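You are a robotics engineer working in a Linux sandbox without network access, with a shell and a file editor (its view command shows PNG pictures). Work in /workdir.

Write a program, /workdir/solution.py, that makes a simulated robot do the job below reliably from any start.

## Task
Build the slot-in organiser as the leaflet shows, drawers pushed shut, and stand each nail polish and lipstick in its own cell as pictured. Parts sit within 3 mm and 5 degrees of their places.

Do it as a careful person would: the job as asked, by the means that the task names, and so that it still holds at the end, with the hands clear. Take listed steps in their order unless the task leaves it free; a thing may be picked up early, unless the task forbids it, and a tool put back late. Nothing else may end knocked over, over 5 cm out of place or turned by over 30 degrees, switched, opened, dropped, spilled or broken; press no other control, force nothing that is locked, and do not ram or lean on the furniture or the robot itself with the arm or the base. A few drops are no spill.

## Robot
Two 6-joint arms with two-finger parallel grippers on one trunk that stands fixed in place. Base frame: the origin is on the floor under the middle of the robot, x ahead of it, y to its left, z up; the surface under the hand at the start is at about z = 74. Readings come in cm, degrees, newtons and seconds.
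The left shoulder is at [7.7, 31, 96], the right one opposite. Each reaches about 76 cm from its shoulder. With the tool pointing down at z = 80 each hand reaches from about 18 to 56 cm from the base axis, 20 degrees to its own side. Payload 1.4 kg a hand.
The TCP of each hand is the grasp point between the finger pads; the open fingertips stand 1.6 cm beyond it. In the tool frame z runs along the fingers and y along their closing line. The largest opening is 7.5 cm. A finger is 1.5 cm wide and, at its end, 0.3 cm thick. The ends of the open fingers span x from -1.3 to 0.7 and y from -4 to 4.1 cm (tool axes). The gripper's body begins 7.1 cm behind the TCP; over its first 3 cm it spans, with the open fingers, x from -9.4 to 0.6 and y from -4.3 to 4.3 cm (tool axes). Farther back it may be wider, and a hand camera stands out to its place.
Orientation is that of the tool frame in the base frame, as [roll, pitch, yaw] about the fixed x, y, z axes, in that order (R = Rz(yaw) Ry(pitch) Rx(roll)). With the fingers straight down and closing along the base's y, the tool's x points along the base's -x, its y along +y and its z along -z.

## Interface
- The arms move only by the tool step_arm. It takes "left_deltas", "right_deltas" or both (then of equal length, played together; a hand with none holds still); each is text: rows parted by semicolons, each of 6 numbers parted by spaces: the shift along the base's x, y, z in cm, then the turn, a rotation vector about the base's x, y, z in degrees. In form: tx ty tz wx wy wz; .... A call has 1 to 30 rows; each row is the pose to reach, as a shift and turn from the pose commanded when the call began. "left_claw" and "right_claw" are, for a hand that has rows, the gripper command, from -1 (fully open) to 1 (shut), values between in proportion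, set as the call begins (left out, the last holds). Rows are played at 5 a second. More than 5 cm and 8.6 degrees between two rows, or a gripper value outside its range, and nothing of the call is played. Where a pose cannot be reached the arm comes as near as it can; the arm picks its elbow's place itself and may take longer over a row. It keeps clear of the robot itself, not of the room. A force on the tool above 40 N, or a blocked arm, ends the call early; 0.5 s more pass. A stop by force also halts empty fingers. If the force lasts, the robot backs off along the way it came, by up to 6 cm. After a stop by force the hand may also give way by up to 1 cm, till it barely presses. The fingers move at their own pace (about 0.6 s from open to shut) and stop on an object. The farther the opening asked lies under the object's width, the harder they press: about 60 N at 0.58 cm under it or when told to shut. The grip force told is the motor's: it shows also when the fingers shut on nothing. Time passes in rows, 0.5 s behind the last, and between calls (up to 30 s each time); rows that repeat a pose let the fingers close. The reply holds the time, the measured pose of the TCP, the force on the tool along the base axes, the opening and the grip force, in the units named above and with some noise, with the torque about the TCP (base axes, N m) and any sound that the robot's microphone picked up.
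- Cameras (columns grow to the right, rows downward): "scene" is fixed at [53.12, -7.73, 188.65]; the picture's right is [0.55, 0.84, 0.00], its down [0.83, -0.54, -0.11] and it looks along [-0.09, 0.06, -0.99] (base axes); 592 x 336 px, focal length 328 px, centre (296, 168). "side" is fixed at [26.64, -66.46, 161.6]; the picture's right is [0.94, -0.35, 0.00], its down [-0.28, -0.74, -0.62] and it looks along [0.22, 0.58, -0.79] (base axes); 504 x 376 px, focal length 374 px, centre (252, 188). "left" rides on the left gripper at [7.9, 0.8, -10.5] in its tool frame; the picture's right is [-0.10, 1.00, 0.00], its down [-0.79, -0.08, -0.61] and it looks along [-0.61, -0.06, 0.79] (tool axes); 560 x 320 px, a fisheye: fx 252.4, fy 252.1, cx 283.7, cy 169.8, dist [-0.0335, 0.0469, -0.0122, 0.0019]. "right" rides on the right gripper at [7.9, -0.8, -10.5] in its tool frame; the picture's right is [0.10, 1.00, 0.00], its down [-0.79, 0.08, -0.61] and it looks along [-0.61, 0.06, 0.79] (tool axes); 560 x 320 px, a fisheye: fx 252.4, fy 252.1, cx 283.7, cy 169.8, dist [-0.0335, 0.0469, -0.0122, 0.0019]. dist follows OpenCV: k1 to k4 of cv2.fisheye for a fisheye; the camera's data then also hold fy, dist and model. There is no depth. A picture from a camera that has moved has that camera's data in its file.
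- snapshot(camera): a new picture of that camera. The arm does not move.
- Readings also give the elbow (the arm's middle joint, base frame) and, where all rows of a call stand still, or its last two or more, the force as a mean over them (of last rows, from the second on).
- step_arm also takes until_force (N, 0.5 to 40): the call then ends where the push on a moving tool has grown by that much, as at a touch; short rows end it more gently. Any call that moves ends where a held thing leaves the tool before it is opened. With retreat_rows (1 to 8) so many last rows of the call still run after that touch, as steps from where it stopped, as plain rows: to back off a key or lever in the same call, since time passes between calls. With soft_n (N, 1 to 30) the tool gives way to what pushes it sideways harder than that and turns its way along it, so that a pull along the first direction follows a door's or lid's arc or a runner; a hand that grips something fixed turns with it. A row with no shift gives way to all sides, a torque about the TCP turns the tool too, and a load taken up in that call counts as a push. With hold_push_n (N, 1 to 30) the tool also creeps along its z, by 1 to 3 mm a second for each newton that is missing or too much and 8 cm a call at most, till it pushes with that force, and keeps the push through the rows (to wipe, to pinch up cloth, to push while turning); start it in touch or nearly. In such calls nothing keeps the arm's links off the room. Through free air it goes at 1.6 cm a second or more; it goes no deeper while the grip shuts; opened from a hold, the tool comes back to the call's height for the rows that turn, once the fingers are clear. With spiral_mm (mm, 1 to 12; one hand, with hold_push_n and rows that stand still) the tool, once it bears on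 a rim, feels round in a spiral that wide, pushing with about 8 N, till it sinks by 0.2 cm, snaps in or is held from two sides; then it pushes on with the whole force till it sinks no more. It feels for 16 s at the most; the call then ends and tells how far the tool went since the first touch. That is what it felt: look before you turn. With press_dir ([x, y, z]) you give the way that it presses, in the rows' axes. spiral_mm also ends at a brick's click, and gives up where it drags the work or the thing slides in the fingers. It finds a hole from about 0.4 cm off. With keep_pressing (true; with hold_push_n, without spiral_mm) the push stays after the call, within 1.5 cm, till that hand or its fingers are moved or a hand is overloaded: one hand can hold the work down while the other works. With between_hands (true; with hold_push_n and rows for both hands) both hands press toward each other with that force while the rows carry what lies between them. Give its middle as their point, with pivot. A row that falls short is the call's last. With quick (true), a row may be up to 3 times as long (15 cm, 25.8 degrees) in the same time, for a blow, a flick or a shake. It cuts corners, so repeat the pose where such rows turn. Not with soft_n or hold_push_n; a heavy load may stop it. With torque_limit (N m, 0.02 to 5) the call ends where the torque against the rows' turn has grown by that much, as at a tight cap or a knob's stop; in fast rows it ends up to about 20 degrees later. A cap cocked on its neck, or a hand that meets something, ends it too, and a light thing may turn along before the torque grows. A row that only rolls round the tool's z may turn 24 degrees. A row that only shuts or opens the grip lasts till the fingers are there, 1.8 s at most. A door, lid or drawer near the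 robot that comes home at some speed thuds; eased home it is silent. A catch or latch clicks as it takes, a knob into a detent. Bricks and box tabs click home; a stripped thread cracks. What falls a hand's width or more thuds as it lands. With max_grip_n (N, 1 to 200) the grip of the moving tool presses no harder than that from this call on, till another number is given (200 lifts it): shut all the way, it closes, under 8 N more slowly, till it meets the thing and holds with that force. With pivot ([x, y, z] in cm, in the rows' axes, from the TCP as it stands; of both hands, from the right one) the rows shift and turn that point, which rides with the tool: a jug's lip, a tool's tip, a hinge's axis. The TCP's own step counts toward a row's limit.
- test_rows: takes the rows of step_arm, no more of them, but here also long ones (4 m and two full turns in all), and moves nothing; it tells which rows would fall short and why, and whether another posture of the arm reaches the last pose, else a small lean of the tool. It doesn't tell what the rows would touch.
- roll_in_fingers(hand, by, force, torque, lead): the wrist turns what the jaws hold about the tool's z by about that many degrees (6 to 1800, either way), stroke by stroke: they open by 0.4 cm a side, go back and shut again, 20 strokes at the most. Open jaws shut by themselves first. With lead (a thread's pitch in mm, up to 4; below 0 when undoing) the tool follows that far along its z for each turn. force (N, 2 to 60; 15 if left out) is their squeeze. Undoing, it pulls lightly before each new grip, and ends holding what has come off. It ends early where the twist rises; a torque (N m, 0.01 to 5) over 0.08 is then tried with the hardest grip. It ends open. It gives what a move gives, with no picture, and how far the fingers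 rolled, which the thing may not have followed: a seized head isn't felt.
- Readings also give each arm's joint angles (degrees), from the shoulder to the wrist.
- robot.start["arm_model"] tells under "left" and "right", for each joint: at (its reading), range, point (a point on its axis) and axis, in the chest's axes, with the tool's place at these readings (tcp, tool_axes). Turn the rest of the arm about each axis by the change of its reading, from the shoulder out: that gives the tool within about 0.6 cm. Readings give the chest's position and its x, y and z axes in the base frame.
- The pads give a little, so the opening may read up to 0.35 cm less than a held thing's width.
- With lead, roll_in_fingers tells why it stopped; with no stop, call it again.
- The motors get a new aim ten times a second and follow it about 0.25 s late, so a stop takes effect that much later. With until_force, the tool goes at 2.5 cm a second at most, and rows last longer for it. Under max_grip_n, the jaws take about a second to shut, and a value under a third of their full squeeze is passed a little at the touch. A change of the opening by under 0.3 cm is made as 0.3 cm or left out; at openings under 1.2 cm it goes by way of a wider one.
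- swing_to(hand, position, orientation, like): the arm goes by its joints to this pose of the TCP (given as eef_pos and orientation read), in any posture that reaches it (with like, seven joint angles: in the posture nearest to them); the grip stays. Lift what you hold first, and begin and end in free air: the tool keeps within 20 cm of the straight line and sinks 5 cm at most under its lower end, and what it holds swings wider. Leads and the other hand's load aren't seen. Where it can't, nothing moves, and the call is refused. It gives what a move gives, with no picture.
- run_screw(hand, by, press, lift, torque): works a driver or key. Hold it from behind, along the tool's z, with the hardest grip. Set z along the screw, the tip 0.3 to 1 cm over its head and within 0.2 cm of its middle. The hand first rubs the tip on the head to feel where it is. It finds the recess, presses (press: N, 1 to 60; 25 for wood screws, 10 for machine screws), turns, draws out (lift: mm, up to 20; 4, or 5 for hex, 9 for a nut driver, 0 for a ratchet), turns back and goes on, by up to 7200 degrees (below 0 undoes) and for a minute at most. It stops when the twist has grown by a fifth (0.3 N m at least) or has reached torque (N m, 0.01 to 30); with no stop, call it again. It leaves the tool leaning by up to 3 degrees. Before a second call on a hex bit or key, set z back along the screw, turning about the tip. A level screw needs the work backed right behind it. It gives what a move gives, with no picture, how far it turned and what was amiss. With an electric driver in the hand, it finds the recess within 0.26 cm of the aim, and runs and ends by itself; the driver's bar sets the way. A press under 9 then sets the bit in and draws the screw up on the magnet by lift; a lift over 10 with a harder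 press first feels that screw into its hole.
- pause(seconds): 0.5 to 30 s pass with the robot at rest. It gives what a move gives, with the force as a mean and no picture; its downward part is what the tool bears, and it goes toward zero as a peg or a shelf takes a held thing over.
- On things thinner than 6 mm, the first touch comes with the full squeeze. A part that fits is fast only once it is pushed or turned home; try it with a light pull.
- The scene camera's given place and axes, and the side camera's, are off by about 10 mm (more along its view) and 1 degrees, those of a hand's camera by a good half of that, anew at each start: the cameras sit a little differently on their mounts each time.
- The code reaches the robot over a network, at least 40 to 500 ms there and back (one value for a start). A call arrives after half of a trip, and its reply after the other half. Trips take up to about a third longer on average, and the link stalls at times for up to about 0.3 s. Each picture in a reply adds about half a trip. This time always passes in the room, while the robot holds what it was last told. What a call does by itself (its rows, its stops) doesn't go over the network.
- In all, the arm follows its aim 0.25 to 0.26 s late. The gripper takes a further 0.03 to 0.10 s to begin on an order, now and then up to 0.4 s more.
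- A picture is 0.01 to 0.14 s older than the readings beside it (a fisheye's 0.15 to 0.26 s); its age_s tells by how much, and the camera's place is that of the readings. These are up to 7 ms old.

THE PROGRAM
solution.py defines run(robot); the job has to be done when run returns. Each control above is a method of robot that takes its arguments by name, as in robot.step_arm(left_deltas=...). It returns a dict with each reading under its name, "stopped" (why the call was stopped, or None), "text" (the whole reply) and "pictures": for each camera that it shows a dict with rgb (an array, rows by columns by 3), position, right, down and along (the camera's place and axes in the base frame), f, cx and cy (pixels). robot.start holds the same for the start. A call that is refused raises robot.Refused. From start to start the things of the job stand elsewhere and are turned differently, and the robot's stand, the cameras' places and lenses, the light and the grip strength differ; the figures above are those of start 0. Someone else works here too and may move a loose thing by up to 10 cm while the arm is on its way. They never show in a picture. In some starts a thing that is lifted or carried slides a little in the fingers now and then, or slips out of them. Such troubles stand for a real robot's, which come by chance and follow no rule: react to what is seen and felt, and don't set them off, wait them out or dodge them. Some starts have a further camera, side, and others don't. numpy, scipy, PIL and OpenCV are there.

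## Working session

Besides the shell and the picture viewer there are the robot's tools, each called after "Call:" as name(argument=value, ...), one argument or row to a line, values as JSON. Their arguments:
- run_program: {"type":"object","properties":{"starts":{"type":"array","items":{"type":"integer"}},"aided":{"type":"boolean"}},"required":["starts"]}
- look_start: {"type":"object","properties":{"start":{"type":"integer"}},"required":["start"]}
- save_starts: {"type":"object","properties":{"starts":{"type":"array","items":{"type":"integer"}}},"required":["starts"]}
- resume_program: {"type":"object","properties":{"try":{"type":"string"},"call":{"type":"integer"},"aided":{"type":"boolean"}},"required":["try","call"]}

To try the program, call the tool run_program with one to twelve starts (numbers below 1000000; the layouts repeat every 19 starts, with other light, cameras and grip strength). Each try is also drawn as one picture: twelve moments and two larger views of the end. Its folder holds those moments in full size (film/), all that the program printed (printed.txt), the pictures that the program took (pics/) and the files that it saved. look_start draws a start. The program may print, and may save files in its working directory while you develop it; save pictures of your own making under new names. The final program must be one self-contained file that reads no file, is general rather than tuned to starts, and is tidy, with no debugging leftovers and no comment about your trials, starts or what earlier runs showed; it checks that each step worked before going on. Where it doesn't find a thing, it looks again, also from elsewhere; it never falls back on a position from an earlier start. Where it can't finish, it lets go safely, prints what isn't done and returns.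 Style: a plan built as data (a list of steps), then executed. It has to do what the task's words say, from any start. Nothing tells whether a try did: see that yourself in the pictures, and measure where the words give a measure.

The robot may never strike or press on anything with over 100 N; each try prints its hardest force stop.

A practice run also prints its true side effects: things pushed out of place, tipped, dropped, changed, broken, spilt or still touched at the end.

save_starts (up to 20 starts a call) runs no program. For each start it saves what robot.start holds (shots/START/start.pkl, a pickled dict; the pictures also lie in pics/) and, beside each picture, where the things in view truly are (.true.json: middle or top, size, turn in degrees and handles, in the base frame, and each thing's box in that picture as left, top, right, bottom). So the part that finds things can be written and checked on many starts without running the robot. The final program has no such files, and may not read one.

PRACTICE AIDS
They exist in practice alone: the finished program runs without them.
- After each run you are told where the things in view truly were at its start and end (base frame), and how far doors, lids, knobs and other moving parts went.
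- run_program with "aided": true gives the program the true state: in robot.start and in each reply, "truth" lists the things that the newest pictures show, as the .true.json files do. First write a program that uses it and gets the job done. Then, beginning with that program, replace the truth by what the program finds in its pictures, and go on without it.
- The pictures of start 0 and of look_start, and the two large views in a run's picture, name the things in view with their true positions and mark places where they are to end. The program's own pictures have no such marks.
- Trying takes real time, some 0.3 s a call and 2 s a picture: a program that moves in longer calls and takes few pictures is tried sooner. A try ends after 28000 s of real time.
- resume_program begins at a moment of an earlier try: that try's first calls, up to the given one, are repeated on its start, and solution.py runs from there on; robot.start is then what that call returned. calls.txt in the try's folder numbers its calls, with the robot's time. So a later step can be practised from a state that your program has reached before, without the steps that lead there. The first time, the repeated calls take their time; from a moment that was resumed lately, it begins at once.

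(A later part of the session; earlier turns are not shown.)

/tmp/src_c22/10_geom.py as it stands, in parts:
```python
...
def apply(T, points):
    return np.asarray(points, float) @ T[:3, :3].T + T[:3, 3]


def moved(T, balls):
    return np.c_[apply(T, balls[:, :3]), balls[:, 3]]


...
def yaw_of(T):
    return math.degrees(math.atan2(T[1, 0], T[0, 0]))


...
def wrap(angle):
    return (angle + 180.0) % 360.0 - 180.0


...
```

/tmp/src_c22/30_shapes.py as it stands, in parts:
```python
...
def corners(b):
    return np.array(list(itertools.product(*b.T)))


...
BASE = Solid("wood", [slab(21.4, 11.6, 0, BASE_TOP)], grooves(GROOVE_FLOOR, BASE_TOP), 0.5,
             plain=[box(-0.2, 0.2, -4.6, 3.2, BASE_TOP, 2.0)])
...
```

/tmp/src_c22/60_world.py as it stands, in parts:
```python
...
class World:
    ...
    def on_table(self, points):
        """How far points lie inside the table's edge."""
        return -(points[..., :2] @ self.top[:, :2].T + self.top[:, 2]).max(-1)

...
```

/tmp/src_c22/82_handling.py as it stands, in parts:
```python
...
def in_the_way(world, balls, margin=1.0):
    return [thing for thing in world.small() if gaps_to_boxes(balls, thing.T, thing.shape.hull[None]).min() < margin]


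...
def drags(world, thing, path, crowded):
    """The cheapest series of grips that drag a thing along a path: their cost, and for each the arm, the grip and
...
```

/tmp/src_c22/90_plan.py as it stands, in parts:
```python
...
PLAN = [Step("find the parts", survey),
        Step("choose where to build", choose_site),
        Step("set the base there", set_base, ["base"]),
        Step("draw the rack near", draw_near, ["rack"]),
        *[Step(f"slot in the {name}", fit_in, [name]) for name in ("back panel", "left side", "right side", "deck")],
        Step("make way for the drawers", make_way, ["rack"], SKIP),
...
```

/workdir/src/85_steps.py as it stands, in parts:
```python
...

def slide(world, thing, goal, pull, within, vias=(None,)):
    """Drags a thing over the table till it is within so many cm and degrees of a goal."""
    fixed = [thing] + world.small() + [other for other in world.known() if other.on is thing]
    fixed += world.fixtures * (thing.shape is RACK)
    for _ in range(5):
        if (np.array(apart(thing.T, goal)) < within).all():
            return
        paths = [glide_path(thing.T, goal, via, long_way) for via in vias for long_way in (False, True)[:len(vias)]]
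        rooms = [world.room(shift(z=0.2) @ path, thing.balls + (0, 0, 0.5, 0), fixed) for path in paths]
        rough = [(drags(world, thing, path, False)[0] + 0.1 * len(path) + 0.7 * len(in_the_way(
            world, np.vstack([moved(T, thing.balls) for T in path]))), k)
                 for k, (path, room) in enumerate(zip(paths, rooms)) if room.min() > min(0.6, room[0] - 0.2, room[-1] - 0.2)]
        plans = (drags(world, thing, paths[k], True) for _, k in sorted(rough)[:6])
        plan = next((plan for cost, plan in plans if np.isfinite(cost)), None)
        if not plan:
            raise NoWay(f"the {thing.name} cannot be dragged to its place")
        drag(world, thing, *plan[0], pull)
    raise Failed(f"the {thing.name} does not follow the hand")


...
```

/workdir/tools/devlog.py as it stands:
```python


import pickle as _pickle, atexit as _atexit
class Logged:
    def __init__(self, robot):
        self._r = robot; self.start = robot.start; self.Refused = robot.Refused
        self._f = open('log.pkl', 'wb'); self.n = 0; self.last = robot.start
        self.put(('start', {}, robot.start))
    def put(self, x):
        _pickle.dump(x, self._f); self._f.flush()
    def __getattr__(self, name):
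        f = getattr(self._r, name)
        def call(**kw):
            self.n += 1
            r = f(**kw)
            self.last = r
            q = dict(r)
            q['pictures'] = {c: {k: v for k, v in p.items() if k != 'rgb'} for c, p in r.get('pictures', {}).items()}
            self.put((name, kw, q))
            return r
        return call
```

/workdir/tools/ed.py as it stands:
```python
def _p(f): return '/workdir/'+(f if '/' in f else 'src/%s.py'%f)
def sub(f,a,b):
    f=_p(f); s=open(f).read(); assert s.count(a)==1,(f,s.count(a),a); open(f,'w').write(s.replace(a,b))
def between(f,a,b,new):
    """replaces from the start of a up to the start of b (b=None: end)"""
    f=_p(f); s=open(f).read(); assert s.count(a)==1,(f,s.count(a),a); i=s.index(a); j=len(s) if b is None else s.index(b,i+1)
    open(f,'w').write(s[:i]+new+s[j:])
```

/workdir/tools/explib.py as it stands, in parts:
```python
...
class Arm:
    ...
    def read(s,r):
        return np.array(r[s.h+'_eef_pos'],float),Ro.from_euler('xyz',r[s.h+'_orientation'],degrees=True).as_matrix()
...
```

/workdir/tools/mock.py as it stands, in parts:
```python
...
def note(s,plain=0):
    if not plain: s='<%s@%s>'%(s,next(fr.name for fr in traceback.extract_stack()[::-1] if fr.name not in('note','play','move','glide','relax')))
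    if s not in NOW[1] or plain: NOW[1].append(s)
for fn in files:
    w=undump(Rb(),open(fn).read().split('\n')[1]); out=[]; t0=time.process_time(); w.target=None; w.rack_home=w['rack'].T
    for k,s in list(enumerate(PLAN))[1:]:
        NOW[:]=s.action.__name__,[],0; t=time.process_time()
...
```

```bash
cd /workdir && cat > tools/over.py <<'EOF'
"""over.py files : overhang of the base on its planned paths"""
import sys
src=open('/workdir/tools/mock.py').read().replace("list(enumerate(PLAN))[1:]","list(enumerate(PLAN))[1:3]")
src=src.replace("for fn in files:","""_drag=drag
def drag(world,thing,arm,grip,path,pull):
    if thing.shape is BASE:
        c=np.array([apply(T,corners(BASE.hull)) for T in path])
        note('over %.1f n%d turn %.0f'%(-world.on_table(c).min(),len(path),sum(wrap(yaw_of(b)-yaw_of(a)) for a,b in zip(path,path[1:]))),1)
    return _drag(world,thing,arm,grip,path,pull)
for fn in files:""")
exec(src)
EOF
(python3 tools/over.py st/{0..9}/s.txt > /tmp/o1 & python3 tools/over.py st/{10..18}/s.txt runs/059_start158/state_1.txt > /tmp/o2; wait; cat /tmp/o1 /tmp/o2 | cut -c1-200)
```

```text
0 calls 6 pics 3 t 21 cpu 12 1:site(40,0|-90) pull 7.5 | 2:over -4.3 n11 turn -104 l:bas
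1 calls 24 pics 11 t 72 cpu 15 1:site(40,-8|-105) pull 0.0 | 2:over -7.3 n9 turn -86 l:purlip r:bas r:yelpol
2 calls 6 pics 3 t 22 cpu 10 1:site(44,2|-90) pull 12.0 | 2:over -2.7 n10 turn 79 r:bas
3 calls 6 pics 3 t 19 cpu 12 1:site(40,-6|-105) pull 0.0 | 2:over -8.2 n8 turn 68 r:bas
4 calls 16 pics 7 t 53 cpu 14 1:site(42,0|-90) pull 13.5 | 2:over -2.9 n9 turn 28 r:secdra r:bas
5 calls 13 pics 6 t 49 cpu 18 1:site(40,0|-90) pull 7.5 | 2:over -10.7 n4 turn 34 r:bas over -1.7 n15 turn 156 r:bas
6 calls 40 pics 18 t 127 cpu 23 1:site(42,0|-90) pull 13.5 | 2:over -9.9 n4 turn 31 r:secdra r:bas over 4.8 n21 turn 135 l:pinlip r:bas r:oralip
7 calls 15 pics 7 t 46 cpu 12 1:site(48,-12|-135) pull 15.0 | 2:over -2.3 n10 turn -105 r:yelpol r:bas
8 calls 16 pics 7 t 49 cpu 16 1:site(39,-6|-105) pull 0.0 | 2:over -4.1 n11 turn 107 r:bas r:oralip
9 calls 16 pics 7 t 51 cpu 15 1:site(40,4|-90) pull 7.5 | 2:over -5.2 n8 turn 12 l:secdra r:bas
10 calls 6 pics 3 t 20 cpu 11 1:site(42,4|-90) pull 12.0 | 2:over -0.8 n10 turn -84 l:bas
11 calls 34 pics 15 t 99 cpu 16 1:site(40,-16|-135) pull 15.0 | 2:over -4.4 n7 turn -42 r:firdra r:bas r:pinlip r:purlip
12 calls 15 pics 7 t 44 cpu 13 1:site(44,2|-90) pull 13.5 | 2:over -2.6 n8 turn 19 r:secdra r:bas
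13 calls 43 pics 19 t 132 cpu 16 1:site(48,-12|-135) pull 15.0 | 2:over -2.1 n11 turn -107 r:yelpol r:blupol r:bas r:pinlip r:purlip
14 calls 6 pics 3 t 20 cpu 12 1:site(39,-4|-90) pull 9.0 | 2:over -3.8 n9 turn -25 r:bas
15 calls 25 pics 11 t 81 cpu 17 1:site(40,-16|-135) pull 15.0 | 2:over -4.6 n9 turn -62 r:secdra r:bas r:pinlip
16 calls 24 pics 11 t 71 cpu 16 1:site(40,-4|-90) pull 7.5 | 2:over -5.2 n8 turn 44 r:yelpol l:purlip r:bas
17 calls 16 pics 7 t 56 cpu 15 1:site(40,2|-90) pull 7.5 | 2:over -5.1 n10 turn 68 l:yelpol r:bas
18 calls 12 pics 6 t 43 cpu 19 1:site(42,-2|-90) pull 15.0 | 2:over -12.3 n4 turn 31 r:bas over -0.1 n16 turn 155 r:bas
059_start158 calls 39 pics 18 t 121 cpu 23 1:site(42,0|-90) pull 13.5 | 2:over 1.4 n16 turn 107 r:secdra r:bas over 1.6 n7 turn 60 r:bas l:pinlip r:oralip
```

```bash
cd /workdir && python3 - <<'EOF'
exec(open('/workdir/tools/ed.py').read())
sub('85_steps','''def slide(world, thing, goal, pull, within, vias=(None,)):''','''def path_cost(world, thing, path):
    """A rough cost of dragging a thing along a path. It should keep within the table's edge, where it would catch."""
    swept = np.vstack([moved(T, thing.balls) for T in path])
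    overhang = max(0.0, 2.0 - world.on_table(swept).min())
    return drags(world, thing, path, False)[0] + 0.1 * len(path) + 0.7 * len(in_the_way(world, swept)) + 4 * overhang


def slide(world, thing, goal, pull, within, vias=(None,)):''')
sub('85_steps','''        rough = [(drags(world, thing, path, False)[0] + 0.1 * len(path) + 0.7 * len(in_the_way(
            world, np.vstack([moved(T, thing.balls) for T in path]))), k)
                 for k, (path, room) in enumerate(zip(paths, rooms)) if room.min() > min(0.6, room[0] - 0.2, room[-1] - 0.2)]
        plans = (drags(world, thing, paths[k], True) for _, k in sorted(rough)[:6])
''','''        paths = [path for path, room in zip(paths, rooms) if room.min() > min(0.6, room[0] - 0.2, room[-1] - 0.2)]
        paths.sort(key=functools.partial(path_cost, world, thing))
        plans = (drags(world, thing, path, True) for path in paths[:6])
''')
EOF
(python3 tools/over.py st/{0..9}/s.txt runs/058_start139/state_1.txt > /tmp/o1 & python3 tools/over.py st/{10..18}/s.txt runs/059_start158/state_1.txt > /tmp/o2; wait; cat /tmp/o1 /tmp/o2 | cut -c1-200)
```

```text
0 calls 6 pics 3 t 21 cpu 11 1:site(40,0|-90) pull 7.5 | 2:over -4.3 n11 turn -104 l:bas
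1 calls 24 pics 11 t 72 cpu 14 1:site(40,-8|-105) pull 0.0 | 2:over -7.3 n9 turn -86 l:purlip r:bas r:yelpol
2 calls 6 pics 3 t 22 cpu 10 1:site(44,2|-90) pull 12.0 | 2:over -2.7 n10 turn 79 r:bas
3 calls 6 pics 3 t 19 cpu 12 1:site(40,-6|-105) pull 0.0 | 2:over -8.2 n8 turn 68 r:bas
4 calls 16 pics 7 t 53 cpu 12 1:site(42,0|-90) pull 13.5 | 2:over -2.9 n9 turn 28 r:secdra r:bas
5 calls 13 pics 6 t 49 cpu 15 1:site(40,0|-90) pull 7.5 | 2:over -10.7 n4 turn 34 r:bas over -1.7 n15 turn 156 r:bas
6 calls 39 pics 18 t 120 cpu 19 1:site(42,0|-90) pull 13.5 | 2:over -2.2 n14 turn 95 r:secdra r:bas over -1.5 n12 turn 71 l:pinlip r:bas r:oralip
7 calls 15 pics 7 t 46 cpu 10 1:site(48,-12|-135) pull 15.0 | 2:over -2.3 n10 turn -105 r:yelpol r:bas
8 calls 16 pics 7 t 49 cpu 13 1:site(39,-6|-105) pull 0.0 | 2:over -4.1 n11 turn 107 r:bas r:oralip
9 calls 16 pics 7 t 51 cpu 14 1:site(40,4|-90) pull 7.5 | 2:over -5.2 n8 turn 12 l:secdra r:bas
058_start139 calls 15 pics 7 t 54 cpu 14 1:site(42,-2|-90) pull 12.0 | 2:over -1.0 n17 turn 168 r:secdra r:bas
10 calls 6 pics 3 t 20 cpu 11 1:site(42,4|-90) pull 12.0 | 2:over -0.8 n10 turn -84 l:bas
11 calls 34 pics 15 t 99 cpu 16 1:site(40,-16|-135) pull 15.0 | 2:over -4.4 n7 turn -42 r:firdra r:bas r:pinlip r:purlip
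12 calls 15 pics 7 t 44 cpu 13 1:site(44,2|-90) pull 13.5 | 2:over -2.6 n8 turn 19 r:secdra r:bas
13 calls 43 pics 19 t 132 cpu 15 1:site(48,-12|-135) pull 15.0 | 2:over -2.1 n11 turn -107 r:yelpol r:blupol r:bas r:pinlip r:purlip
14 calls 6 pics 3 t 20 cpu 10 1:site(39,-4|-90) pull 9.0 | 2:over -3.8 n9 turn -25 r:bas
15 calls 25 pics 11 t 81 cpu 14 1:site(40,-16|-135) pull 15.0 | 2:over -4.6 n9 turn -62 r:secdra r:bas r:pinlip
16 calls 24 pics 11 t 71 cpu 13 1:site(40,-4|-90) pull 7.5 | 2:over -5.2 n8 turn 44 r:yelpol l:purlip r:bas
17 calls 16 pics 7 t 56 cpu 12 1:site(40,2|-90) pull 7.5 | 2:over -5.1 n10 turn 68 l:yelpol r:bas
18 calls 21 pics 10 t 79 cpu 17 1:site(42,-2|-90) pull 15.0 | 2:over -2.6 n11 turn -58 r:bas over -1.9 n16 turn -116 r:yelpol r:bas
059_start158 calls 40 pics 18 t 126 cpu 23 1:site(42,0|-90) pull 13.5 | 2:over -2.6 n14 turn 95 r:secdra r:bas over -2.0 n12 turn 72 r:bas l:pinlip r:oralip
```

```bash
cd /workdir && sed -n '/^## 9 fit_in/,/^== 10/p' runs/059_start165/dev.txt | grep -v "facing" | cut -c1-200 | head -90
```

```text
## 9 fit_in first drawer 0
  SEIZE right ways 0 cost 8.4 [0.0 -3.2 3.1] tool tilt 19
    c291 t684 l n23 at[21.1 42.7 103.2] off[0.12 0.14 0.16 0.4 -0.0 -0.1] F[1 1 1] w2.48/0
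    c292 t689 r n19 at[59.1 -22.1 84.2] off[-0.06 -0.12 -0.03 -0.2 0.2 -0.1] F[-2 0 0] w1.96/0
  L293 0.2s r[0.08 -0.08 -0.12 0.1 -0.8 -0.8] | firdra 0.98/166 pinlip 0.93/73 dec 0.96/18 tra 0.83/46
    c294 t691 r n2 at[59.1 -22.1 84.1] off[-0.08 -0.12 -0.09 -0.3 0.2 0.0] F[-1 1 0] w2.76/0
    c295 t694 r n10 at[59.9 -22.2 80.2] off[0.06 -0.02 -0.06 0.0 -0.3 0.1] F[-0 0 0] w2.76/0
  L296 0.1s r[0.00 -0.00 0.03 0.0 -0.0 0.0] | firdra 0.90/182 pinlip 0.93/96 bas 0.21/4 dec 1.00/34 tra 0.67/33
    c297 t697 r n8 at[60.4 -22.6 78.7] off[0.05 -0.10 0.46 -0.0 -0.4 -0.0] F[-2 -0 1] w2.76/0
    c298 t699 r n5 at[59.6 -22.4 80.5] off[-0.21 -0.13 -0.18 0.0 0.4 -0.0] F[2 0 0] w2.76/0
    c299 t701 r n4 at[59.9 -22.1 80.4] off[-0.01 -0.10 0.15 0.0 0.1 0.0] F[-2 0 0] w2.76/0
  L300 0.2s r[-0.08 -0.12 -0.01 0.0 -0.0 0.2] | firdra 0.92/182 pinlip 0.95/95 bas 0.42/3 dec 1.00/31 tra 0.56/33
    c301 t704 r n8 at[60.6 -22.1 78.7] off[0.01 -0.02 0.49 -0.1 -0.2 -0.2] F[-2 0 1] w2.80/0
    c302 t706 r n5 at[59.9 -22.0 80.2] off[-0.16 -0.16 -0.50 -0.1 0.6 0.1] F[2 1 -0] w2.76/0
    c303 t707 r n4 at[60.0 -22.2 80.1] off[0.07 -0.02 -0.15 -0.2 0.1 -0.0] F[2 0 0] w2.76/0
  L304 0.1s r[0.06 0.07 0.04 0.0 0.0 0.0] | firdra 0.95/178 pinlip 0.93/97 bas 0.29/6 dec 1.00/35 tra 0.54/33
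    c305 t710 r n8 at[60.6 -22.5 78.7] off[-0.02 0.09 0.48 0.2 -0.4 -0.0] F[1 1 1] w2.76/0
    c306 t712 r n5 at[60.0 -22.3 80.6] off[-0.16 -0.04 -0.17 -0.0 0.3 0.2] F[0 -1 -0] w2.76/0
FAILED the fingers did not shut on the first drawer
== f9_0 call 306 cpu 57
## 9 fit_in first drawer 1
  L307 0.1s r[-0.09 -0.06 0.02 -0.0 0.0 -0.0] | firdra 0.95/176 pinlip 0.97/96 dec 1.00/31 bas 0.34/4 purlip 0.73/26
  SEIZE right ways 0 cost 13.2 [0.0 -3.2 3.1] tool tilt 19
    c308 t715 r n5 at[59.5 -21.8 84.0] off[-0.15 -0.05 -0.15 0.3 0.2 -0.1] F[0 -0 -1] w2.76/0
  L309 0.1s r[0.03 -0.02 -0.01 0.0 -0.2 0.1] | firdra 0.97/167 pinlip 0.95/75 dec 1.00/18 tra 0.64/44
    c310 t718 r n9 at[60.1 -22.0 80.3] off[-0.13 0.09 0.06 -0.0 -0.2 0.2] F[-1 0 -1] w2.76/0
  L311 0.1s r[0.07 0.12 -0.01 -0.0 0.1 -0.1] | firdra 0.93/179 pinlip 0.93/97 bas 0.42/7 dec 0.99/37 tra 0.89/34
    c312 t721 r n8 at[60.9 -22.5 78.7] off[0.12 0.01 0.54 -0.1 -0.2 0.3] F[-2 0 1] w2.76/0
    c313 t723 r n5 at[60.3 -22.2 80.6] off[-0.10 -0.01 -0.19 -0.1 0.3 0.2] F[1 1 -0] w2.76/0
    c314 t725 r n4 at[60.3 -22.1 80.1] off[-0.08 -0.02 -0.15 0.1 -0.1 0.2] F[0 -1 0] w2.76/0
  L315 0.1s r[-0.05 -0.10 0.01 0.0 0.0 0.1] | firdra 0.96/179 pinlip 0.95/98 bas 0.51/6 dec 1.00/33 tra 0.61/33
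    c316 t728 r n8 at[61.2 -22.2 78.7] off[0.12 -0.05 0.50 -0.1 -0.2 0.1] F[-1 0 2] w2.76/0
    c317 t730 r n5 at[60.7 -22.0 80.5] off[-0.05 -0.08 -0.29 0.0 0.4 0.1] F[1 0 -1] w2.76/0
    c318 t732 r n4 at[60.5 -22.3 80.2] off[0.11 -0.06 -0.01 -0.2 0.1 0.0] F[1 0 0] w2.76/0
  L319 0.1s r[0.08 0.08 0.01 -0.1 0.0 -0.1] | firdra 0.94/179 pinlip 0.94/98 bas 0.42/6 dec 1.00/31 tra 0.66/35
    c320 t735 r n8 at[61.3 -22.6 78.7] off[0.13 0.16 0.47 0.1 -0.2 -0.0] F[-0 0 1] w2.76/0
    c321 t737 r n5 at[60.6 -22.4 80.4] off[-0.19 -0.05 -0.38 -0.1 0.8 0.1] F[0 0 -0] w2.76/0
FAILED the fingers did not shut on the first drawer
== f9_1 call 321 cpu 58
## 9 fit_in first drawer 2
  L322 0.1s r[-0.05 -0.12 -0.00 0.0 -0.0 -0.0] | firdra 0.92/178 pinlip 0.95/98 dec 0.97/31 bas 0.59/6 purlip 0.83/11
  SEIZE right ways 0 cost 19.7 [0.0 -3.2 3.1] tool tilt 26
    c323 t739 r n5 at[60.6 -22.4 84.1] off[-0.01 -0.07 -0.10 -0.1 -0.2 -0.1] F[0 0 0] w2.76/0
  L324 0.2s r[-0.02 0.06 0.06 -0.6 -1.0 -0.5] | firdra 0.97/154 pinlip 0.96/74 dec 1.00/12 tra 0.42/38
    c325 t743 r n9 at[60.9 -22.6 80.5] off[-0.08 0.08 0.30 0.0 -0.2 0.0] F[-1 -1 -0] w2.76/0
  L326 0.2s r[0.02 -0.02 0.02 -0.3 0.1 -0.1] | firdra 0.88/169 pinlip 0.96/93 dec 1.00/20 tra 0.28/32
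    c327 t746 r n8 at[61.7 -22.8 78.9] off[0.31 -0.02 0.76 0.0 -0.8 0.1] F[-1 0 1] w2.76/0
    c328 t748 r n5 at[61.2 -22.8 80.5] off[-0.10 -0.15 -0.54 -0.2 0.5 0.1] F[1 0 -0] w2.76/0
    c329 t750 r n4 at[61.1 -22.6 80.1] off[-0.02 -0.17 -0.16 -0.1 0.1 -0.1] F[-2 0 -0] w2.76/0
  L330 0.2s r[-0.05 -0.11 -0.04 0.0 0.0 0.1] | firdra 0.89/166 pinlip 0.97/96 dec 1.00/19 tra 0.29/31
    c331 t753 r n8 at[62.3 -22.4 78.8] off[0.48 0.00 0.64 0.2 -1.3 0.1] F[0 0 1] w2.76/0
    c332 t754 r n5 at[62.0 -22.2 81.0] off[0.09 0.01 0.18 0.0 -0.1 0.3] F[2 -0 0] w2.76/0
    c333 t756 r n4 at[61.4 -22.5 80.3] off[0.14 0.06 0.11 0.1 -0.2 0.4] F[-0 2 0] w2.76/0
  L334 0.2s r[0.12 0.08 0.02 -0.1 -0.1 -0.0] | firdra 0.95/172 pinlip 0.98/94 dec 1.00/20 tra 0.23/30
    c335 t759 r n8 at[61.9 -23.1 78.9] off[0.24 0.05 0.78 0.2 -0.7 0.4] F[-1 0 1] w2.76/0
    c336 t761 r n5 at[61.4 -23.0 80.7] off[-0.16 -0.07 -0.30 0.1 0.3 0.1] F[-0 0 -1] w2.76/0
FAILED the fingers did not shut on the first drawer
== f9_2 call 336 cpu 59
## 9 fit_in first drawer 3
  L337 0.1s r[-0.03 -0.06 0.00 0.0 -0.1 0.0] | firdra 0.92/165 pinlip 0.97/90 dec 1.00/17
    c338 t768 r n25 at[21.1 -42.7 103.0] off[0.14 -0.19 -0.09 0.1 -0.2 0.2] F[0 1 0] w2.76/0
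  SEIZE right ways 0 cost 22.5 [0.0 -3.2 3.1] tool tilt 23
    c339 t773 r n23 at[60.4 -21.9 84.1] off[0.02 -0.09 0.00 -0.1 0.1 -0.1] F[-0 -1 -0] w2.76/0
  L340 0.1s r[-0.07 0.07 -0.07 1.1 0.9 0.1] | firdra 0.97/164 pinlip 0.97/80 dec 1.00/29 tra 0.81/47
    c341 t777 r n10 at[61.1 -22.0 80.3] off[0.05 0.16 0.13 -0.2 -0.0 0.3] F[-1 0 1] w2.76/0
  L342 0.1s r[0.06 0.19 -0.06 0.1 0.1 -0.2] | firdra 0.84/172 pinlip 0.92/103 bas 0.53/6 dec 0.99/34 lefsid 0.67/4 tra 0.69/38
    c343 t780 r n8 at[61.8 -22.8 78.5] off[-0.05 -0.06 0.48 0.0 -0.4 0.2] F[-2 -0 1] w2.76/0
    c344 t782 r n5 at[61.0 -22.6 80.2] off[-0.09 -0.13 -0.35 -0.0 0.5 0.2] F[-0 1 -1] w2.76/0
    c345 t784 r n4 at[61.2 -22.4 80.1] off[0.01 -0.18 -0.03 0.1 0.2 0.1] F[-1 -0 0] w2.76/0
  L346 0.1s r[-0.09 -0.13 -0.00 0.0 -0.0 0.1] | firdra 0.89/169 pinlip 0.93/107 bas 0.78/5 dec 0.99/13 lefsid 0.49/5 tra 0.70/38
    c347 t787 r n8 at[62.2 -22.4 78.6] off[0.13 -0.12 0.49 -0.1 -0.7 0.0] F[-1 0 1] w2.76/0
    c348 t788 r n5 at[61.5 -22.3 80.5] off[-0.01 -0.20 -0.11 0.0 -0.0 0.1] F[7 1 -1] w2.76/0
    c349 t790 r n4 at[61.1 -22.4 80.1] off[-0.05 -0.10 0.00 0.1 -0.0 0.1] F[0 0 0] w2.76/0
  L350 0.1s r[0.05 0.10 0.02 -0.0 -0.0 -0.1] | firdra 0.86/165 pinlip 0.95/107 bas 0.75/7 dec 0.97/28 lefsid 0.71/6 tra 0.79/38
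    c351 t794 r n9 at[62.4 -22.7 78.5] off[0.13 0.11 0.45 0.2 -0.4 0.2] F[-1 0 0] w2.76/0
    c352 t796 r n4 at[62.4 -22.6 78.5] off[0.14 0.14 0.41 0.3 -0.4 0.1] F[-0 0 2] w0.20/58
    c353 t798 r n9 at[62.1 -22.7 79.8] off[-0.22 0.11 -0.49 -0.0 0.4 0.1] F[-2 0 -2] w0.20/58
    c354 t805 r n23 at[53.2 -41.2 81.3] off[-0.10 -0.03 0.12 0.0 -0.1 0.3] F[-0 -0 1] w0.20/58
  L355 0.2s r[0.38 -0.04 -0.05 1.4 1.0 -0.2] | firdra 0.94/165 tra 0.92/76 grepol 0.89/76 teapol 0.90/47 blupol 0.92/87  grip[0.33 -0.03 0.04 -0.2 -0.4 -0.0]
    c356 t807 r n5 at[53.3 -41.4 79.7] off[-0.06 -0.11 0.04 -0.1 0.1 0.4] F[0 -1 -1] w0.20/58
    c357 t809 r n5 at[53.1 -41.3 79.3] off[-0.23 -0.08 0.08 -0.0 0.3 0.3] F[2 0 3] w0.20/58
    c358 t811 r n3 at[53.1 -41.4 79.4] off[-0.02 -0.03 0.04 -0.1 -0.2 0.1] F[3 -0 -0] w0.20/58
    c359 t812 r n2 at[53.0 -41.4 79.4] off[-0.14 -0.08 0.01 -0.1 -0.1 0.0] F[-1 0 0] w1.52/0
    c360 t815 r n9 at[52.8 -40.4 82.9] off[-0.14 -0.09 -0.29 0.0 0.4 0.1] F[-1 -1 -1] w1.52/0
  L361 0.2s r[-0.12 -0.03 -0.02 0.1 0.0 0.1] | firdra 0.97/141 tra 0.95/73 grepol 0.90/68 teapol 0.90/36 blupol 0.97/81
  SEIZE right ways 0 cost 3.2 [0.0 -3.2 3.1] tool tilt 10
    c362 t822 r n30 at[52.6 -42.5 84.8] off[-0.09 0.15 0.02 0.1 0.1 0.3] F[-4 1 -2] w1.52/0
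    c363 t824 r n3 at[52.6 -42.5 84.8] off[-0.10 0.15 0.05 0.1 0.2 0.3] F[-1 -1 0] w1.52/0
  L364 0.3s r[-0.26 -0.27 0.16 -0.5 -0.8 -0.6] | firdra 0.89/170 tra 0.93/39 grepol 0.90/65 teapol 0.93/44 purlip 0.74/8 blupol 0.95/59
    c365 t826 r n2 at[52.6 -42.5 84.8] off[-0.10 0.16 -0.05 0.1 0.1 0.4] F[0 -1 -0] w2.80/0
```

```bash
cd /workdir && sed -n '/^## 13 fit_in/,/^== 14/p' runs/059_start168/dev.txt | grep -v "facing" | cut -c1-170 | grep -v "^    c.*w[0-9.]*/0$" | head -120
```

```text
## 13 fit_in long divider 0
  SEIZE left ways 0 cost 4.0 [6.5 0.0 1.8] tool tilt 15
  L314 0.2s l[-0.12 -0.10 -0.01 -0.0 0.0 -0.4] | londiv 0.93/46 rac 0.61/91 lefdiv 0.97/52 rigdiv 0.71/27 middiv 0.87/19 pinlip 0.86/29 bas 0.55/36
  L317 0.2s l[0.02 0.04 0.03 0.1 -0.1 -0.0] | londiv 0.96/50 rac 0.55/94 lefdiv 0.89/53 middiv 0.85/34 pinlip 0.90/44 bas 0.58/15
    c319 t645 l n4 at[47.4 27.9 77.9] off[-0.02 0.11 0.02 -0.3 0.3 -0.1] F[-1 -0 1] w0.29/55
    c320 t648 l n8 at[47.4 28.0 79.6] off[-0.06 0.08 -0.10 -0.1 0.2 0.0] F[0 1 0] w0.29/55
    c321 t649 l n20 at[47.8 25.5 88.3] off[0.00 0.00 0.00 0.0 0.0 0.0] F[-1 1 -2] w0.00/39 stopped in row 5 (left hand): the held thing left the tool; the commanded pose 
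FAILED stopped in row 5 (left hand): the held thing left the tool; the commanded pose is now the measured one
== f13_0 call 321 cpu 57
## 13 fit_in long divider 1
  L325 0.1s l[-0.06 -0.00 0.05 0.1 0.1 -0.0] | londiv 0.92/36 lefdiv 0.93/47 rac 0.85/54 rigdiv 0.84/21 middiv 0.89/36 pinlip 0.96/32
  L328 0.2s l[0.01 0.13 -0.18 0.9 0.1 0.0] | rac 0.98/65 rigdiv 0.98/19 lefdiv 0.98/21 middiv 1.00/20 dec 0.50/7 bas 0.89/25
     judged 1.23 c [47.5 22.1 75.7] tilt 180
     judged 1.64 c [47.0 22.1 77.2] tilt 6
     judged 1.56 c [46.5 21.6 79.1] tilt 25
     judged 1.67 c [46.8 21.9 78.0] tilt 11
     judged 1.02 c [47.1 18.0 76.4] tilt 4
     judged 1.66 c [47.1 22.2 77.2] tilt 6
     judged 1.37 c [47.0 22.0 77.2] tilt 174
    c330 t673 r n30 at[40.7 14.2 90.1] off[0.11 -0.02 0.04 -0.4 -0.1 -0.0] F[-1 -1 -0] w0.00/42
  L332 0.2s r[-0.15 -0.57 0.41 -0.0 -1.4 -0.6] | rac 0.76/55 lefdiv 0.93/30 rigdiv 1.00/49 middiv 0.94/50 dec 0.92/107 bas 0.78/29 lefsid 1.00/6
     judged 1.37 c [47.5 22.2 76.2] tilt 170
     judged 1.30 c [46.9 21.5 77.0] tilt 169
     judged 1.36 c [47.9 22.0 76.4] tilt 26
     judged 1.09 c [47.4 23.6 76.3] tilt 170
     judged 1.53 c [47.0 21.9 76.6] tilt 3
     judged 1.06 c [47.8 22.3 76.4] tilt 170
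     judged 1.54 c [47.6 22.1 76.1] tilt 9
  L334 0.2s l[-0.06 0.16 0.50 0.8 -0.7 0.8] | rac 0.76/64 lefdiv 0.96/34 rigdiv 0.88/27 middiv 0.84/42 bas 0.52/23 dec 0.93/15 bacpan 0.67/8 lefsid 1.00/7
     judged 1.34 c [47.4 21.7 76.3] tilt 172
     judged 1.53 c [47.4 22.2 76.3] tilt 9
     judged 1.25 c [47.0 22.0 76.8] tilt 168
     judged 1.27 c [47.3 20.9 76.3] tilt 11
     judged 1.55 c [47.5 21.9 76.2] tilt 9
     judged 1.72 c [47.4 21.9 76.2] tilt 8
     judged 1.03 c [47.9 22.0 76.2] tilt 170
  L337 0.2s l[-0.27 0.31 -0.09 0.0 0.2 -0.2] | rac 0.84/74 lefdiv 0.99/38 rigdiv 1.00/38 middiv 1.00/44 pinlip 0.99/24
     judged 1.64 c [47.7 21.9 76.1] tilt 13
     judged 1.60 c [47.6 22.0 76.0] tilt 9
     judged 1.24 c [46.8 22.0 77.1] tilt 166
     judged 1.30 c [47.4 22.1 76.4] tilt 125
     judged 1.70 c [47.5 21.9 76.2] tilt 8
     judged 1.60 c [47.6 21.9 76.2] tilt 12
     judged 1.28 c [47.5 22.0 76.3] tilt 168
  L340 0.2s r[0.02 -0.21 0.17 1.0 -0.6 -0.2] | rac 0.65/56 lefdiv 0.69/26 rigdiv 0.86/52 middiv 0.89/21 pinlip 0.95/62 dec 0.87/62
     judged 1.21 c [47.4 22.0 76.3] tilt 169
     judged 1.19 c [46.9 21.9 77.0] tilt 167
     judged 1.00 c [47.2 21.5 77.4] tilt 162
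     judged 1.31 c [47.5 23.5 76.2] tilt 11
     judged 1.48 c [47.6 21.9 76.1] tilt 11
     judged 1.48 c [47.5 21.9 76.1] tilt 9
     judged 1.22 c [47.4 22.0 76.3] tilt 170
  EXAMINED False londiv c[47.5 21.9 76.1] yaw 90 tilt 9
     judged 0.51 c [28.9 -37.4 77.8] tilt 90
     judged 0.42 c [28.4 -36.3 75.8] tilt 86
     judged 0.60 c [28.7 -44.3 77.5] tilt 87
     judged 0.45 c [28.5 -33.0 76.2] tilt 88
  find long divider 0.60 [30.2 -44.2 77.4] yaw 94 tilt 87
  L344 0.2s l[0.16 -0.05 -0.12 0.2 -0.1 0.0] | rac 0.96/54 rigdiv 0.99/22 lefdiv 1.00/30 middiv 1.00/30 bas 0.70/50 dec 0.94/108 bacpan 0.93/7 lefsid 0.78/6
     judged 0.85 c [29.7 0.3 79.5] tilt 85
     judged 1.18 c [29.8 -7.7 79.7] tilt 126
     judged 0.60 c [29.6 -10.3 79.4] tilt 101
     judged 1.13 c [29.9 -9.0 80.2] tilt 120
  find long divider 1.18 [28.7 -7.4 80.6] yaw -78 tilt 126
  L346 0.2s r[0.17 -0.04 0.13 -0.4 -0.1 -0.4] | dec 0.86/145 bas 0.69/19 yelpol 0.97/19 tra 1.00/10
     judged 0.57 c [27.0 -22.5 75.3] tilt 114
     judged 0.37 c [26.5 -23.5 77.3] tilt 74
     judged -0.14 c [26.5 -22.7 78.3] tilt 141
     judged 0.49 c [26.9 -22.1 76.3] tilt 115
     judged -0.05 c [29.8 -7.7 79.8] tilt 126
  L348 0.2s r[0.28 -0.06 0.21 -0.5 1.1 -2.1] | dec 0.95/209 rigsid 0.99/9 bas 0.77/36 bacpan 1.00/5 yelpol 0.94/17 tra 1.00/17
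     judged 0.56 c [28.1 -1.4 74.7] tilt 132
     judged 0.10 c [27.3 4.0 74.6] tilt 78
     judged 0.32 c [27.5 1.3 74.8] tilt 69
     judged 0.10 c [27.3 -1.0 74.0] tilt 90
     judged -0.03 c [30.0 -7.6 79.8] tilt 127
  EXAMINED False londiv c[29.8 -7.7 79.7] yaw -78 tilt 126
  L350 0.2s l[-0.18 0.04 -0.16 0.3 0.2 -0.1] | rac 0.76/74 middiv 0.93/22 pinlip 1.00/26 rigdiv 0.97/15 lefdiv 0.96/25 bas 0.72/51 dec 0.85/34
     judged 0.62 c [27.9 -1.9 74.6] tilt 90
     judged 0.72 c [28.4 -0.5 75.4] tilt 73
     judged 0.60 c [28.5 0.6 76.2] tilt 75
     judged 0.84 c [28.3 -0.4 76.6] tilt 58
  find long divider 0.84 [27.1 -0.5 75.8] yaw 90 tilt 58
  L352 0.1s l[-0.02 0.16 -0.21 0.4 0.5 0.3] | rac 0.83/42 redlip 0.99/35
     judged 1.08 c [30.0 48.4 79.3] tilt 124
     judged 0.13 c [28.2 49.9 74.7] tilt 84
     judged 0.43 c [29.4 49.4 76.5] tilt 61
     judged 0.35 c [29.7 48.8 78.5] tilt 96
  find long divider 1.08 [28.8 48.2 80.2] yaw -101 tilt 124
  L354 0.0s l[-0.03 -0.02 -0.16 0.3 -0.5 0.3] | redlip 0.99/18
     judged 0.01 c [42.5 46.0 83.9] tilt 93
     judged -0.45 c [42.1 46.0 82.9] tilt 111
     judged -0.45 c [41.6 45.7 84.2] tilt 104
     judged 0.13 c [42.4 48.1 82.7] tilt 92
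     judged -0.01 c [30.0 48.4 79.3] tilt 124
  L356 0.0s l[0.13 0.06 0.12 0.4 -0.0 0.0] | redlip 0.94/17 rac 0.98/13
     judged -0.23 c [27.8 43.5 76.4] tilt 75
     judged -0.19 c [28.0 46.4 77.1] tilt 70
     judged -0.17 c [28.5 42.5 78.0] tilt 21
     judged -0.67 c [27.8 47.1 76.6] tilt 27
     judged -0.15 c [29.6 48.5 79.3] tilt 124
  EXAMINED False londiv c[30.0 48.4 79.3] yaw -101 tilt 124
  L358 0.1s l[-0.16 -0.16 -0.09 0.2 -0.1 0.1] | rac 1.00/16 redlip 0.99/32 lefdiv 0.90/8 middiv 0.85/8 pinlip 0.97/20 rigdiv 0.89/4
     judged 0.56 c [27.8 44.8 77.1] tilt 49
     judged 0.57 c [27.7 45.5 74.3] tilt 78
     judged 0.63 c [27.7 45.8 75.6] tilt 63
     judged 0.37 c [27.5 43.1 76.1] tilt 75
  find long divider 0.63 [29.0 45.8 74.9] yaw -90 tilt 63
  L360 0.2s r[-0.30 -0.04 0.01 -0.7 -0.2 -0.4] | bas 0.17/4 rac 0.99/24 dec 0.80/322 oralip 1.00/26 rigdiv 1.00/4
     judged 0.71 c [28.4 3.3 74.5] tilt 93
     judged 0.75 c [29.2 -1.5 76.6] tilt 60
     judged 0.92 c [29.4 2.5 75.7] tilt 105
     judged 0.85 c [30.2 2.6 76.9] tilt 77
  find long divider 0.75 [30.5 -1.5 75.9] yaw 95 tilt 60
  L362 0.1s r[0.12 0.01 -0.12 -0.1 0.5 -0.8] | dec 0.84/219 rac 0.95/42 rigdiv 0.98/7
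     judged 0.68 c [28.3 -2.5 75.6] tilt 62
     judged 0.70 c [28.7 -2.2 76.9] tilt 124
     judged 0.62 c [28.2 -1.5 75.5] tilt 117
     judged 0.82 c [29.1 -1.7 78.2] tilt 121
  find long divider 0.82 [27.8 -1.6 79.0] yaw 95 tilt 121
```

```bash
cd /workdir && cat src/75_survey.py
```

```text
# ----------------------------------------------------------------------------------------------
# Finding the things
# ----------------------------------------------------------------------------------------------

FOUND = 1.0


class Missing(Failed):
    """A thing that a search of the whole table did not show."""


def resting_on(thing, turned):
    """The pose of a thing that is turned and rests on the ground, with its middle over the origin."""
    return pose(-np.r_[apply(turned, thing.middle)[:2], apply(turned, corners(thing.shape.hull))[:, 2].min()]) @ turned


def top_points(thing):
    points = apply(thing.T, corners(thing.shape.hull) * (1.02, 1.02, 1.05))
    return points[np.argsort(points[:, 2])[4:]]


def searching(world, picture, T, but=()):
    """A search in which the things already known are accounted for."""
    search = Search(world, picture, T)
    for thing in world.known() + world.fixtures:
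        if thing.shape not in (TRAY, RACK) and not any(thing is other or thing.rides_on(other) for other in but):
            search.claim(thing)
    return search


def pick_out(search, thing, least=FOUND, **where):
    """Looks for a thing in a picture, and takes over its pose if it shows well enough."""
    merit, T = search.find(thing, **where) or (0, None)
    if merit > least:
        thing.put(None, T, FALLEN if thing.upset else ROUGH)
        search.claim(thing)
    return merit > least


def alike(thing, T):
    """The poses at which a thing has much the same outline as at T."""
    if thing.shape is DRAWER:
        return [T @ about((0, 0.79, 0), angle * UP) for angle in range(0, 360, 90)]
    if thing.name in POLISHES:
        return [T]
    axes = np.eye(3) if thing.shape is SIDE else [UP] if thing.shape in (BASE, DECK, RACK) else [(1, 0, 0)] * thing.upset
    return [T] + [T @ about(thing.middle, 180 * np.array(axis)) for axis in axes]


def decisive(marks):
    """Whether the marks of how a thing may face leave one way only."""
    second, first = np.sort(marks)[-2:]
    return second < 0.08 < first or second < -0.08 < first


def read_scene(world):
    """Finds the table, the trays, what else stands there and the parts in the fixed camera's picture."""
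    picture = world.picture("scene", balance=True)
    search, rack, tray = Search(world, picture, picture.T), world["rack"], world["tray"]
    cells = search.table()
    world.top, world.left.wall = ConvexHull(cells).equations, float(cells[:, 1].max())
    world.right.wall = world.left.wall - TABLE_LENGTH
    if not (pick_out(search, rack, 0.6) and pick_out(search, tray, 0.6)):
        raise Failed("the trays are not to be seen")
    if len(search.share("wood", rack)) > len(search.share("wood", tray)):
        rack.at, tray.at = tray.at, rack.at
    if np.sum(search.share("white", rack)[:, 1]) < 0:
        rack.at = rack.at @ turn(z=180)
    for name, (_, x, y) in RAILS.items():
        world[name].put(rack, shift(x, y, TRAY_FLOOR), RAILED)
    world.fixtures = search.fixtures()
    search = searching(world, picture, picture.T, but=[world[name] for name in RAILS])
    pick_out(search, world["deck"], near=tray.centre, within=20)
    for thing in world.things.values():
        if thing.at is None:
            pick_out(search, thing)


def inspect(world, thing, height=52):
    """Looks at a thing whose place is roughly known with a hand's camera, and finds where and which way round it
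    stands. Gives the search in that picture, or None if the thing does not show there."""
    far, before = 22 + 0.4 * np.ptp(thing.shape.hull, axis=0).max(), thing.at
    arm = look_from(world, [arm for arm in world.arms if not arm.holds], top_points(thing), far=far, height=height,
                    across=thing.T[:3, 1] if thing.shape is DECK else None)
    picture = world.hand_picture(arm, balance=True)
    riders = [other for other in world.known() if other.rides_on(thing)]
    search = Search(world, picture, arm.T @ arm.mount)
    for other in world.known():
        if other is not thing and other.shape is thing.shape:
            search.claim(other)
    figure = Thing(thing.name, BUILT) if world["deck"].on is thing else thing
    found, sights = search.find(figure, near=thing.centre, within=14), []
    for T in [before] + [min(alike(thing, T), key=lambda each: apart(each, before)[1]) for T in (found or ())[1:]]:
        thing.put(None, T, ROUGH)
        sight = sighting(world, {arm: picture}, [thing] + riders)
        sights.append((sight.merit(), T, sight))
    _, T, sight = max(sights, key=lambda each: each[0])
    thing.put(None, T, ROUGH)
    if thing.shape in (BASE, DECK, DRAWER) and not riders:
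        search, poses = searching(world, picture, sight.views[arm].T, but=[thing]), alike(thing, sight.nodes[thing].T)
        marks = np.array([search.facing(thing, T) for T in poses])
        if not decisive(marks):
            thing.put(None, before, ROUGH)
            return None
        sight.nodes[thing].T = poses[np.argmax(marks)]
        thing.put(None, sight.nodes[thing].T, ROUGH)
    earlier = min(alike(thing, before), key=lambda each: apart(each, thing.at)[1])
    if (np.array(apart(earlier, thing.at)) < (5, 10)).all():
        thing.put(None, earlier, ROUGH / (1, 1, 1, 1, 1, 4))
    if not sight.settle().settle().adopt().sure(thing):
        thing.put(None, before, ROUGH)
        return None
    return searching(world, picture, arm.T @ arm.mount)


def search_from(world, thing, points, **wishes):
    """A search for a thing in the picture of a free hand that looks at points, and is placed by what else it sees."""
    arm = look_from(world, [arm for arm in world.arms if not arm.holds], points, **wishes)
    picture, gone = world.hand_picture(arm), {each: each.at for each in world.known() if each is thing or each.rides_on(thing)}
    for each in gone:
        each.at = None
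    sighting(world, {arm: picture}, world.near(points.mean(0), 9, 30)).adopt()
    for each, at in gone.items():
        each.at = at
    return searching(world, picture, arm.T @ arm.mount, but=[thing])


def examine(world, thing):
    """Finds how an upset thing lies near where it is taken to be, from pictures taken from several sides; the fewer
    there are, the better it has to show in them. Tells whether it shows there."""
    views, across = [], None
    for height, enough in ((72, np.inf), (45, 1.95), (45, 1.5), (60, 1.3), (30, FOUND)):
        views.append(search_from(world, thing, top_points(thing), far=26 if views else 32, height=height, across=across))
        across = rot(70 * UP) @ (thing.centre - views[-1].T[:3, 3])
        hunt = Hunt(thing, views[-3:], thing.centre, 25)
        merit, T = hunt.best(thing.T)
        if merit < FOUND:
            if len(views) > 1:
                return False
            continue
        poses = [hunt.judged(U)[1] for U in alike(thing, T)]
        marks = np.array([sum(view.facing(thing, U) for view in views) for U in poses])
        thing.put(None, poses[np.argmax(marks)], ALOFT / 2.5)
        if merit + hunt.merits(T[None])[0] > enough and (thing.name in POLISHES or decisive(marks)):
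            if tilt_of(thing.T) < 5 and thing.T[2, 3] < world.floor(thing.centre) + 0.4 and thing.name not in RAILS:
                thing.upset = False
                thing.put(None, flat(*thing.T[:2, 3], world.floor(thing.centre), yaw_of(thing.T)), ROUGH / 2)
            return True
    return False


def searches(world, thing):
    """Searches for a thing: in the fixed camera's picture, then with the hands all over the table."""
    for arm in world.arms:
        if not arm.holds:
            rest(world, arm)
    picture = world.picture("scene")
    yield searching(world, picture, pose(world.scene_shift) @ picture.T, but=[thing])
    spots = np.array([(x, y, TABLE + 2) for x in (36, 56) for y in range(-60, 61, 20)])
    for point in sorted(spots, key=lambda each: 0 if thing.at is None else np.linalg.norm(each - thing.centre)):
        try:
            yield search_from(world, thing, point + corners(box(-8, 8, -8, 8, 0, 0)), far=32, height=60)
        except NoWay:
            continue


def locate(world, thing):
    """Finds a loose thing: near where it is taken to be, or else anywhere. Gives the search that showed it."""
    def close_look(*heights):
        if thing.upset:
            return examine(world, thing)
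        return next(filter(None, (inspect(world, thing, height) for height in heights)), None)

    found = thing.at is not None and close_look(52, 35, 70)
    for search in () if found else searches(world, thing):
        found = pick_out(search, thing) and close_look(52, 35)
        if found:
            break
    if not found:
        raise Missing(f"the {thing.name} is nowhere to be seen")
    return found


def survey(world):
    """Sets up the cameras and finds every part."""
    for arm in world.arms:
        if not world.calibrate(arm, [(arm.lens, arm.opening)]):
            world.calibrate(arm, [(world.picture(arm.name), arm.opening)])
        world.move(arm, by_joints(arm, [arm.T, arm.links(REST)[0]]), 3.0, 7.0)
    read_scene(world)
    seen, shifts = [], []
    for thing in map(world.things.get, ["rack", "deck", "base"] + DRAWERS):
        before = None if thing in seen or thing.at is None else thing.centre
        search = locate(world, thing)
        seen.append(thing)
        if before is not None:
            shifts.append((thing.centre - before + world.scene_shift) * (1, 1, 0))
        change, world.scene_shift = np.median(shifts, 0) - world.scene_shift, np.median(shifts, 0)
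        world.top[:, 2] -= world.top[:, :2] @ change[:2]
        for arm in world.arms:
            arm.wall += change[1]
        for other in world.known() + world.fixtures:
            if other not in seen and other.on is None:
                other.at = pose(change) @ other.at
        for other in world.things.values():
            if other.at is None and pick_out(search, other):
                seen.append(other)
    for thing in world.things.values():
        if thing.at is None:
            locate(world, thing)
    world.rack_home = world["rack"].T
```

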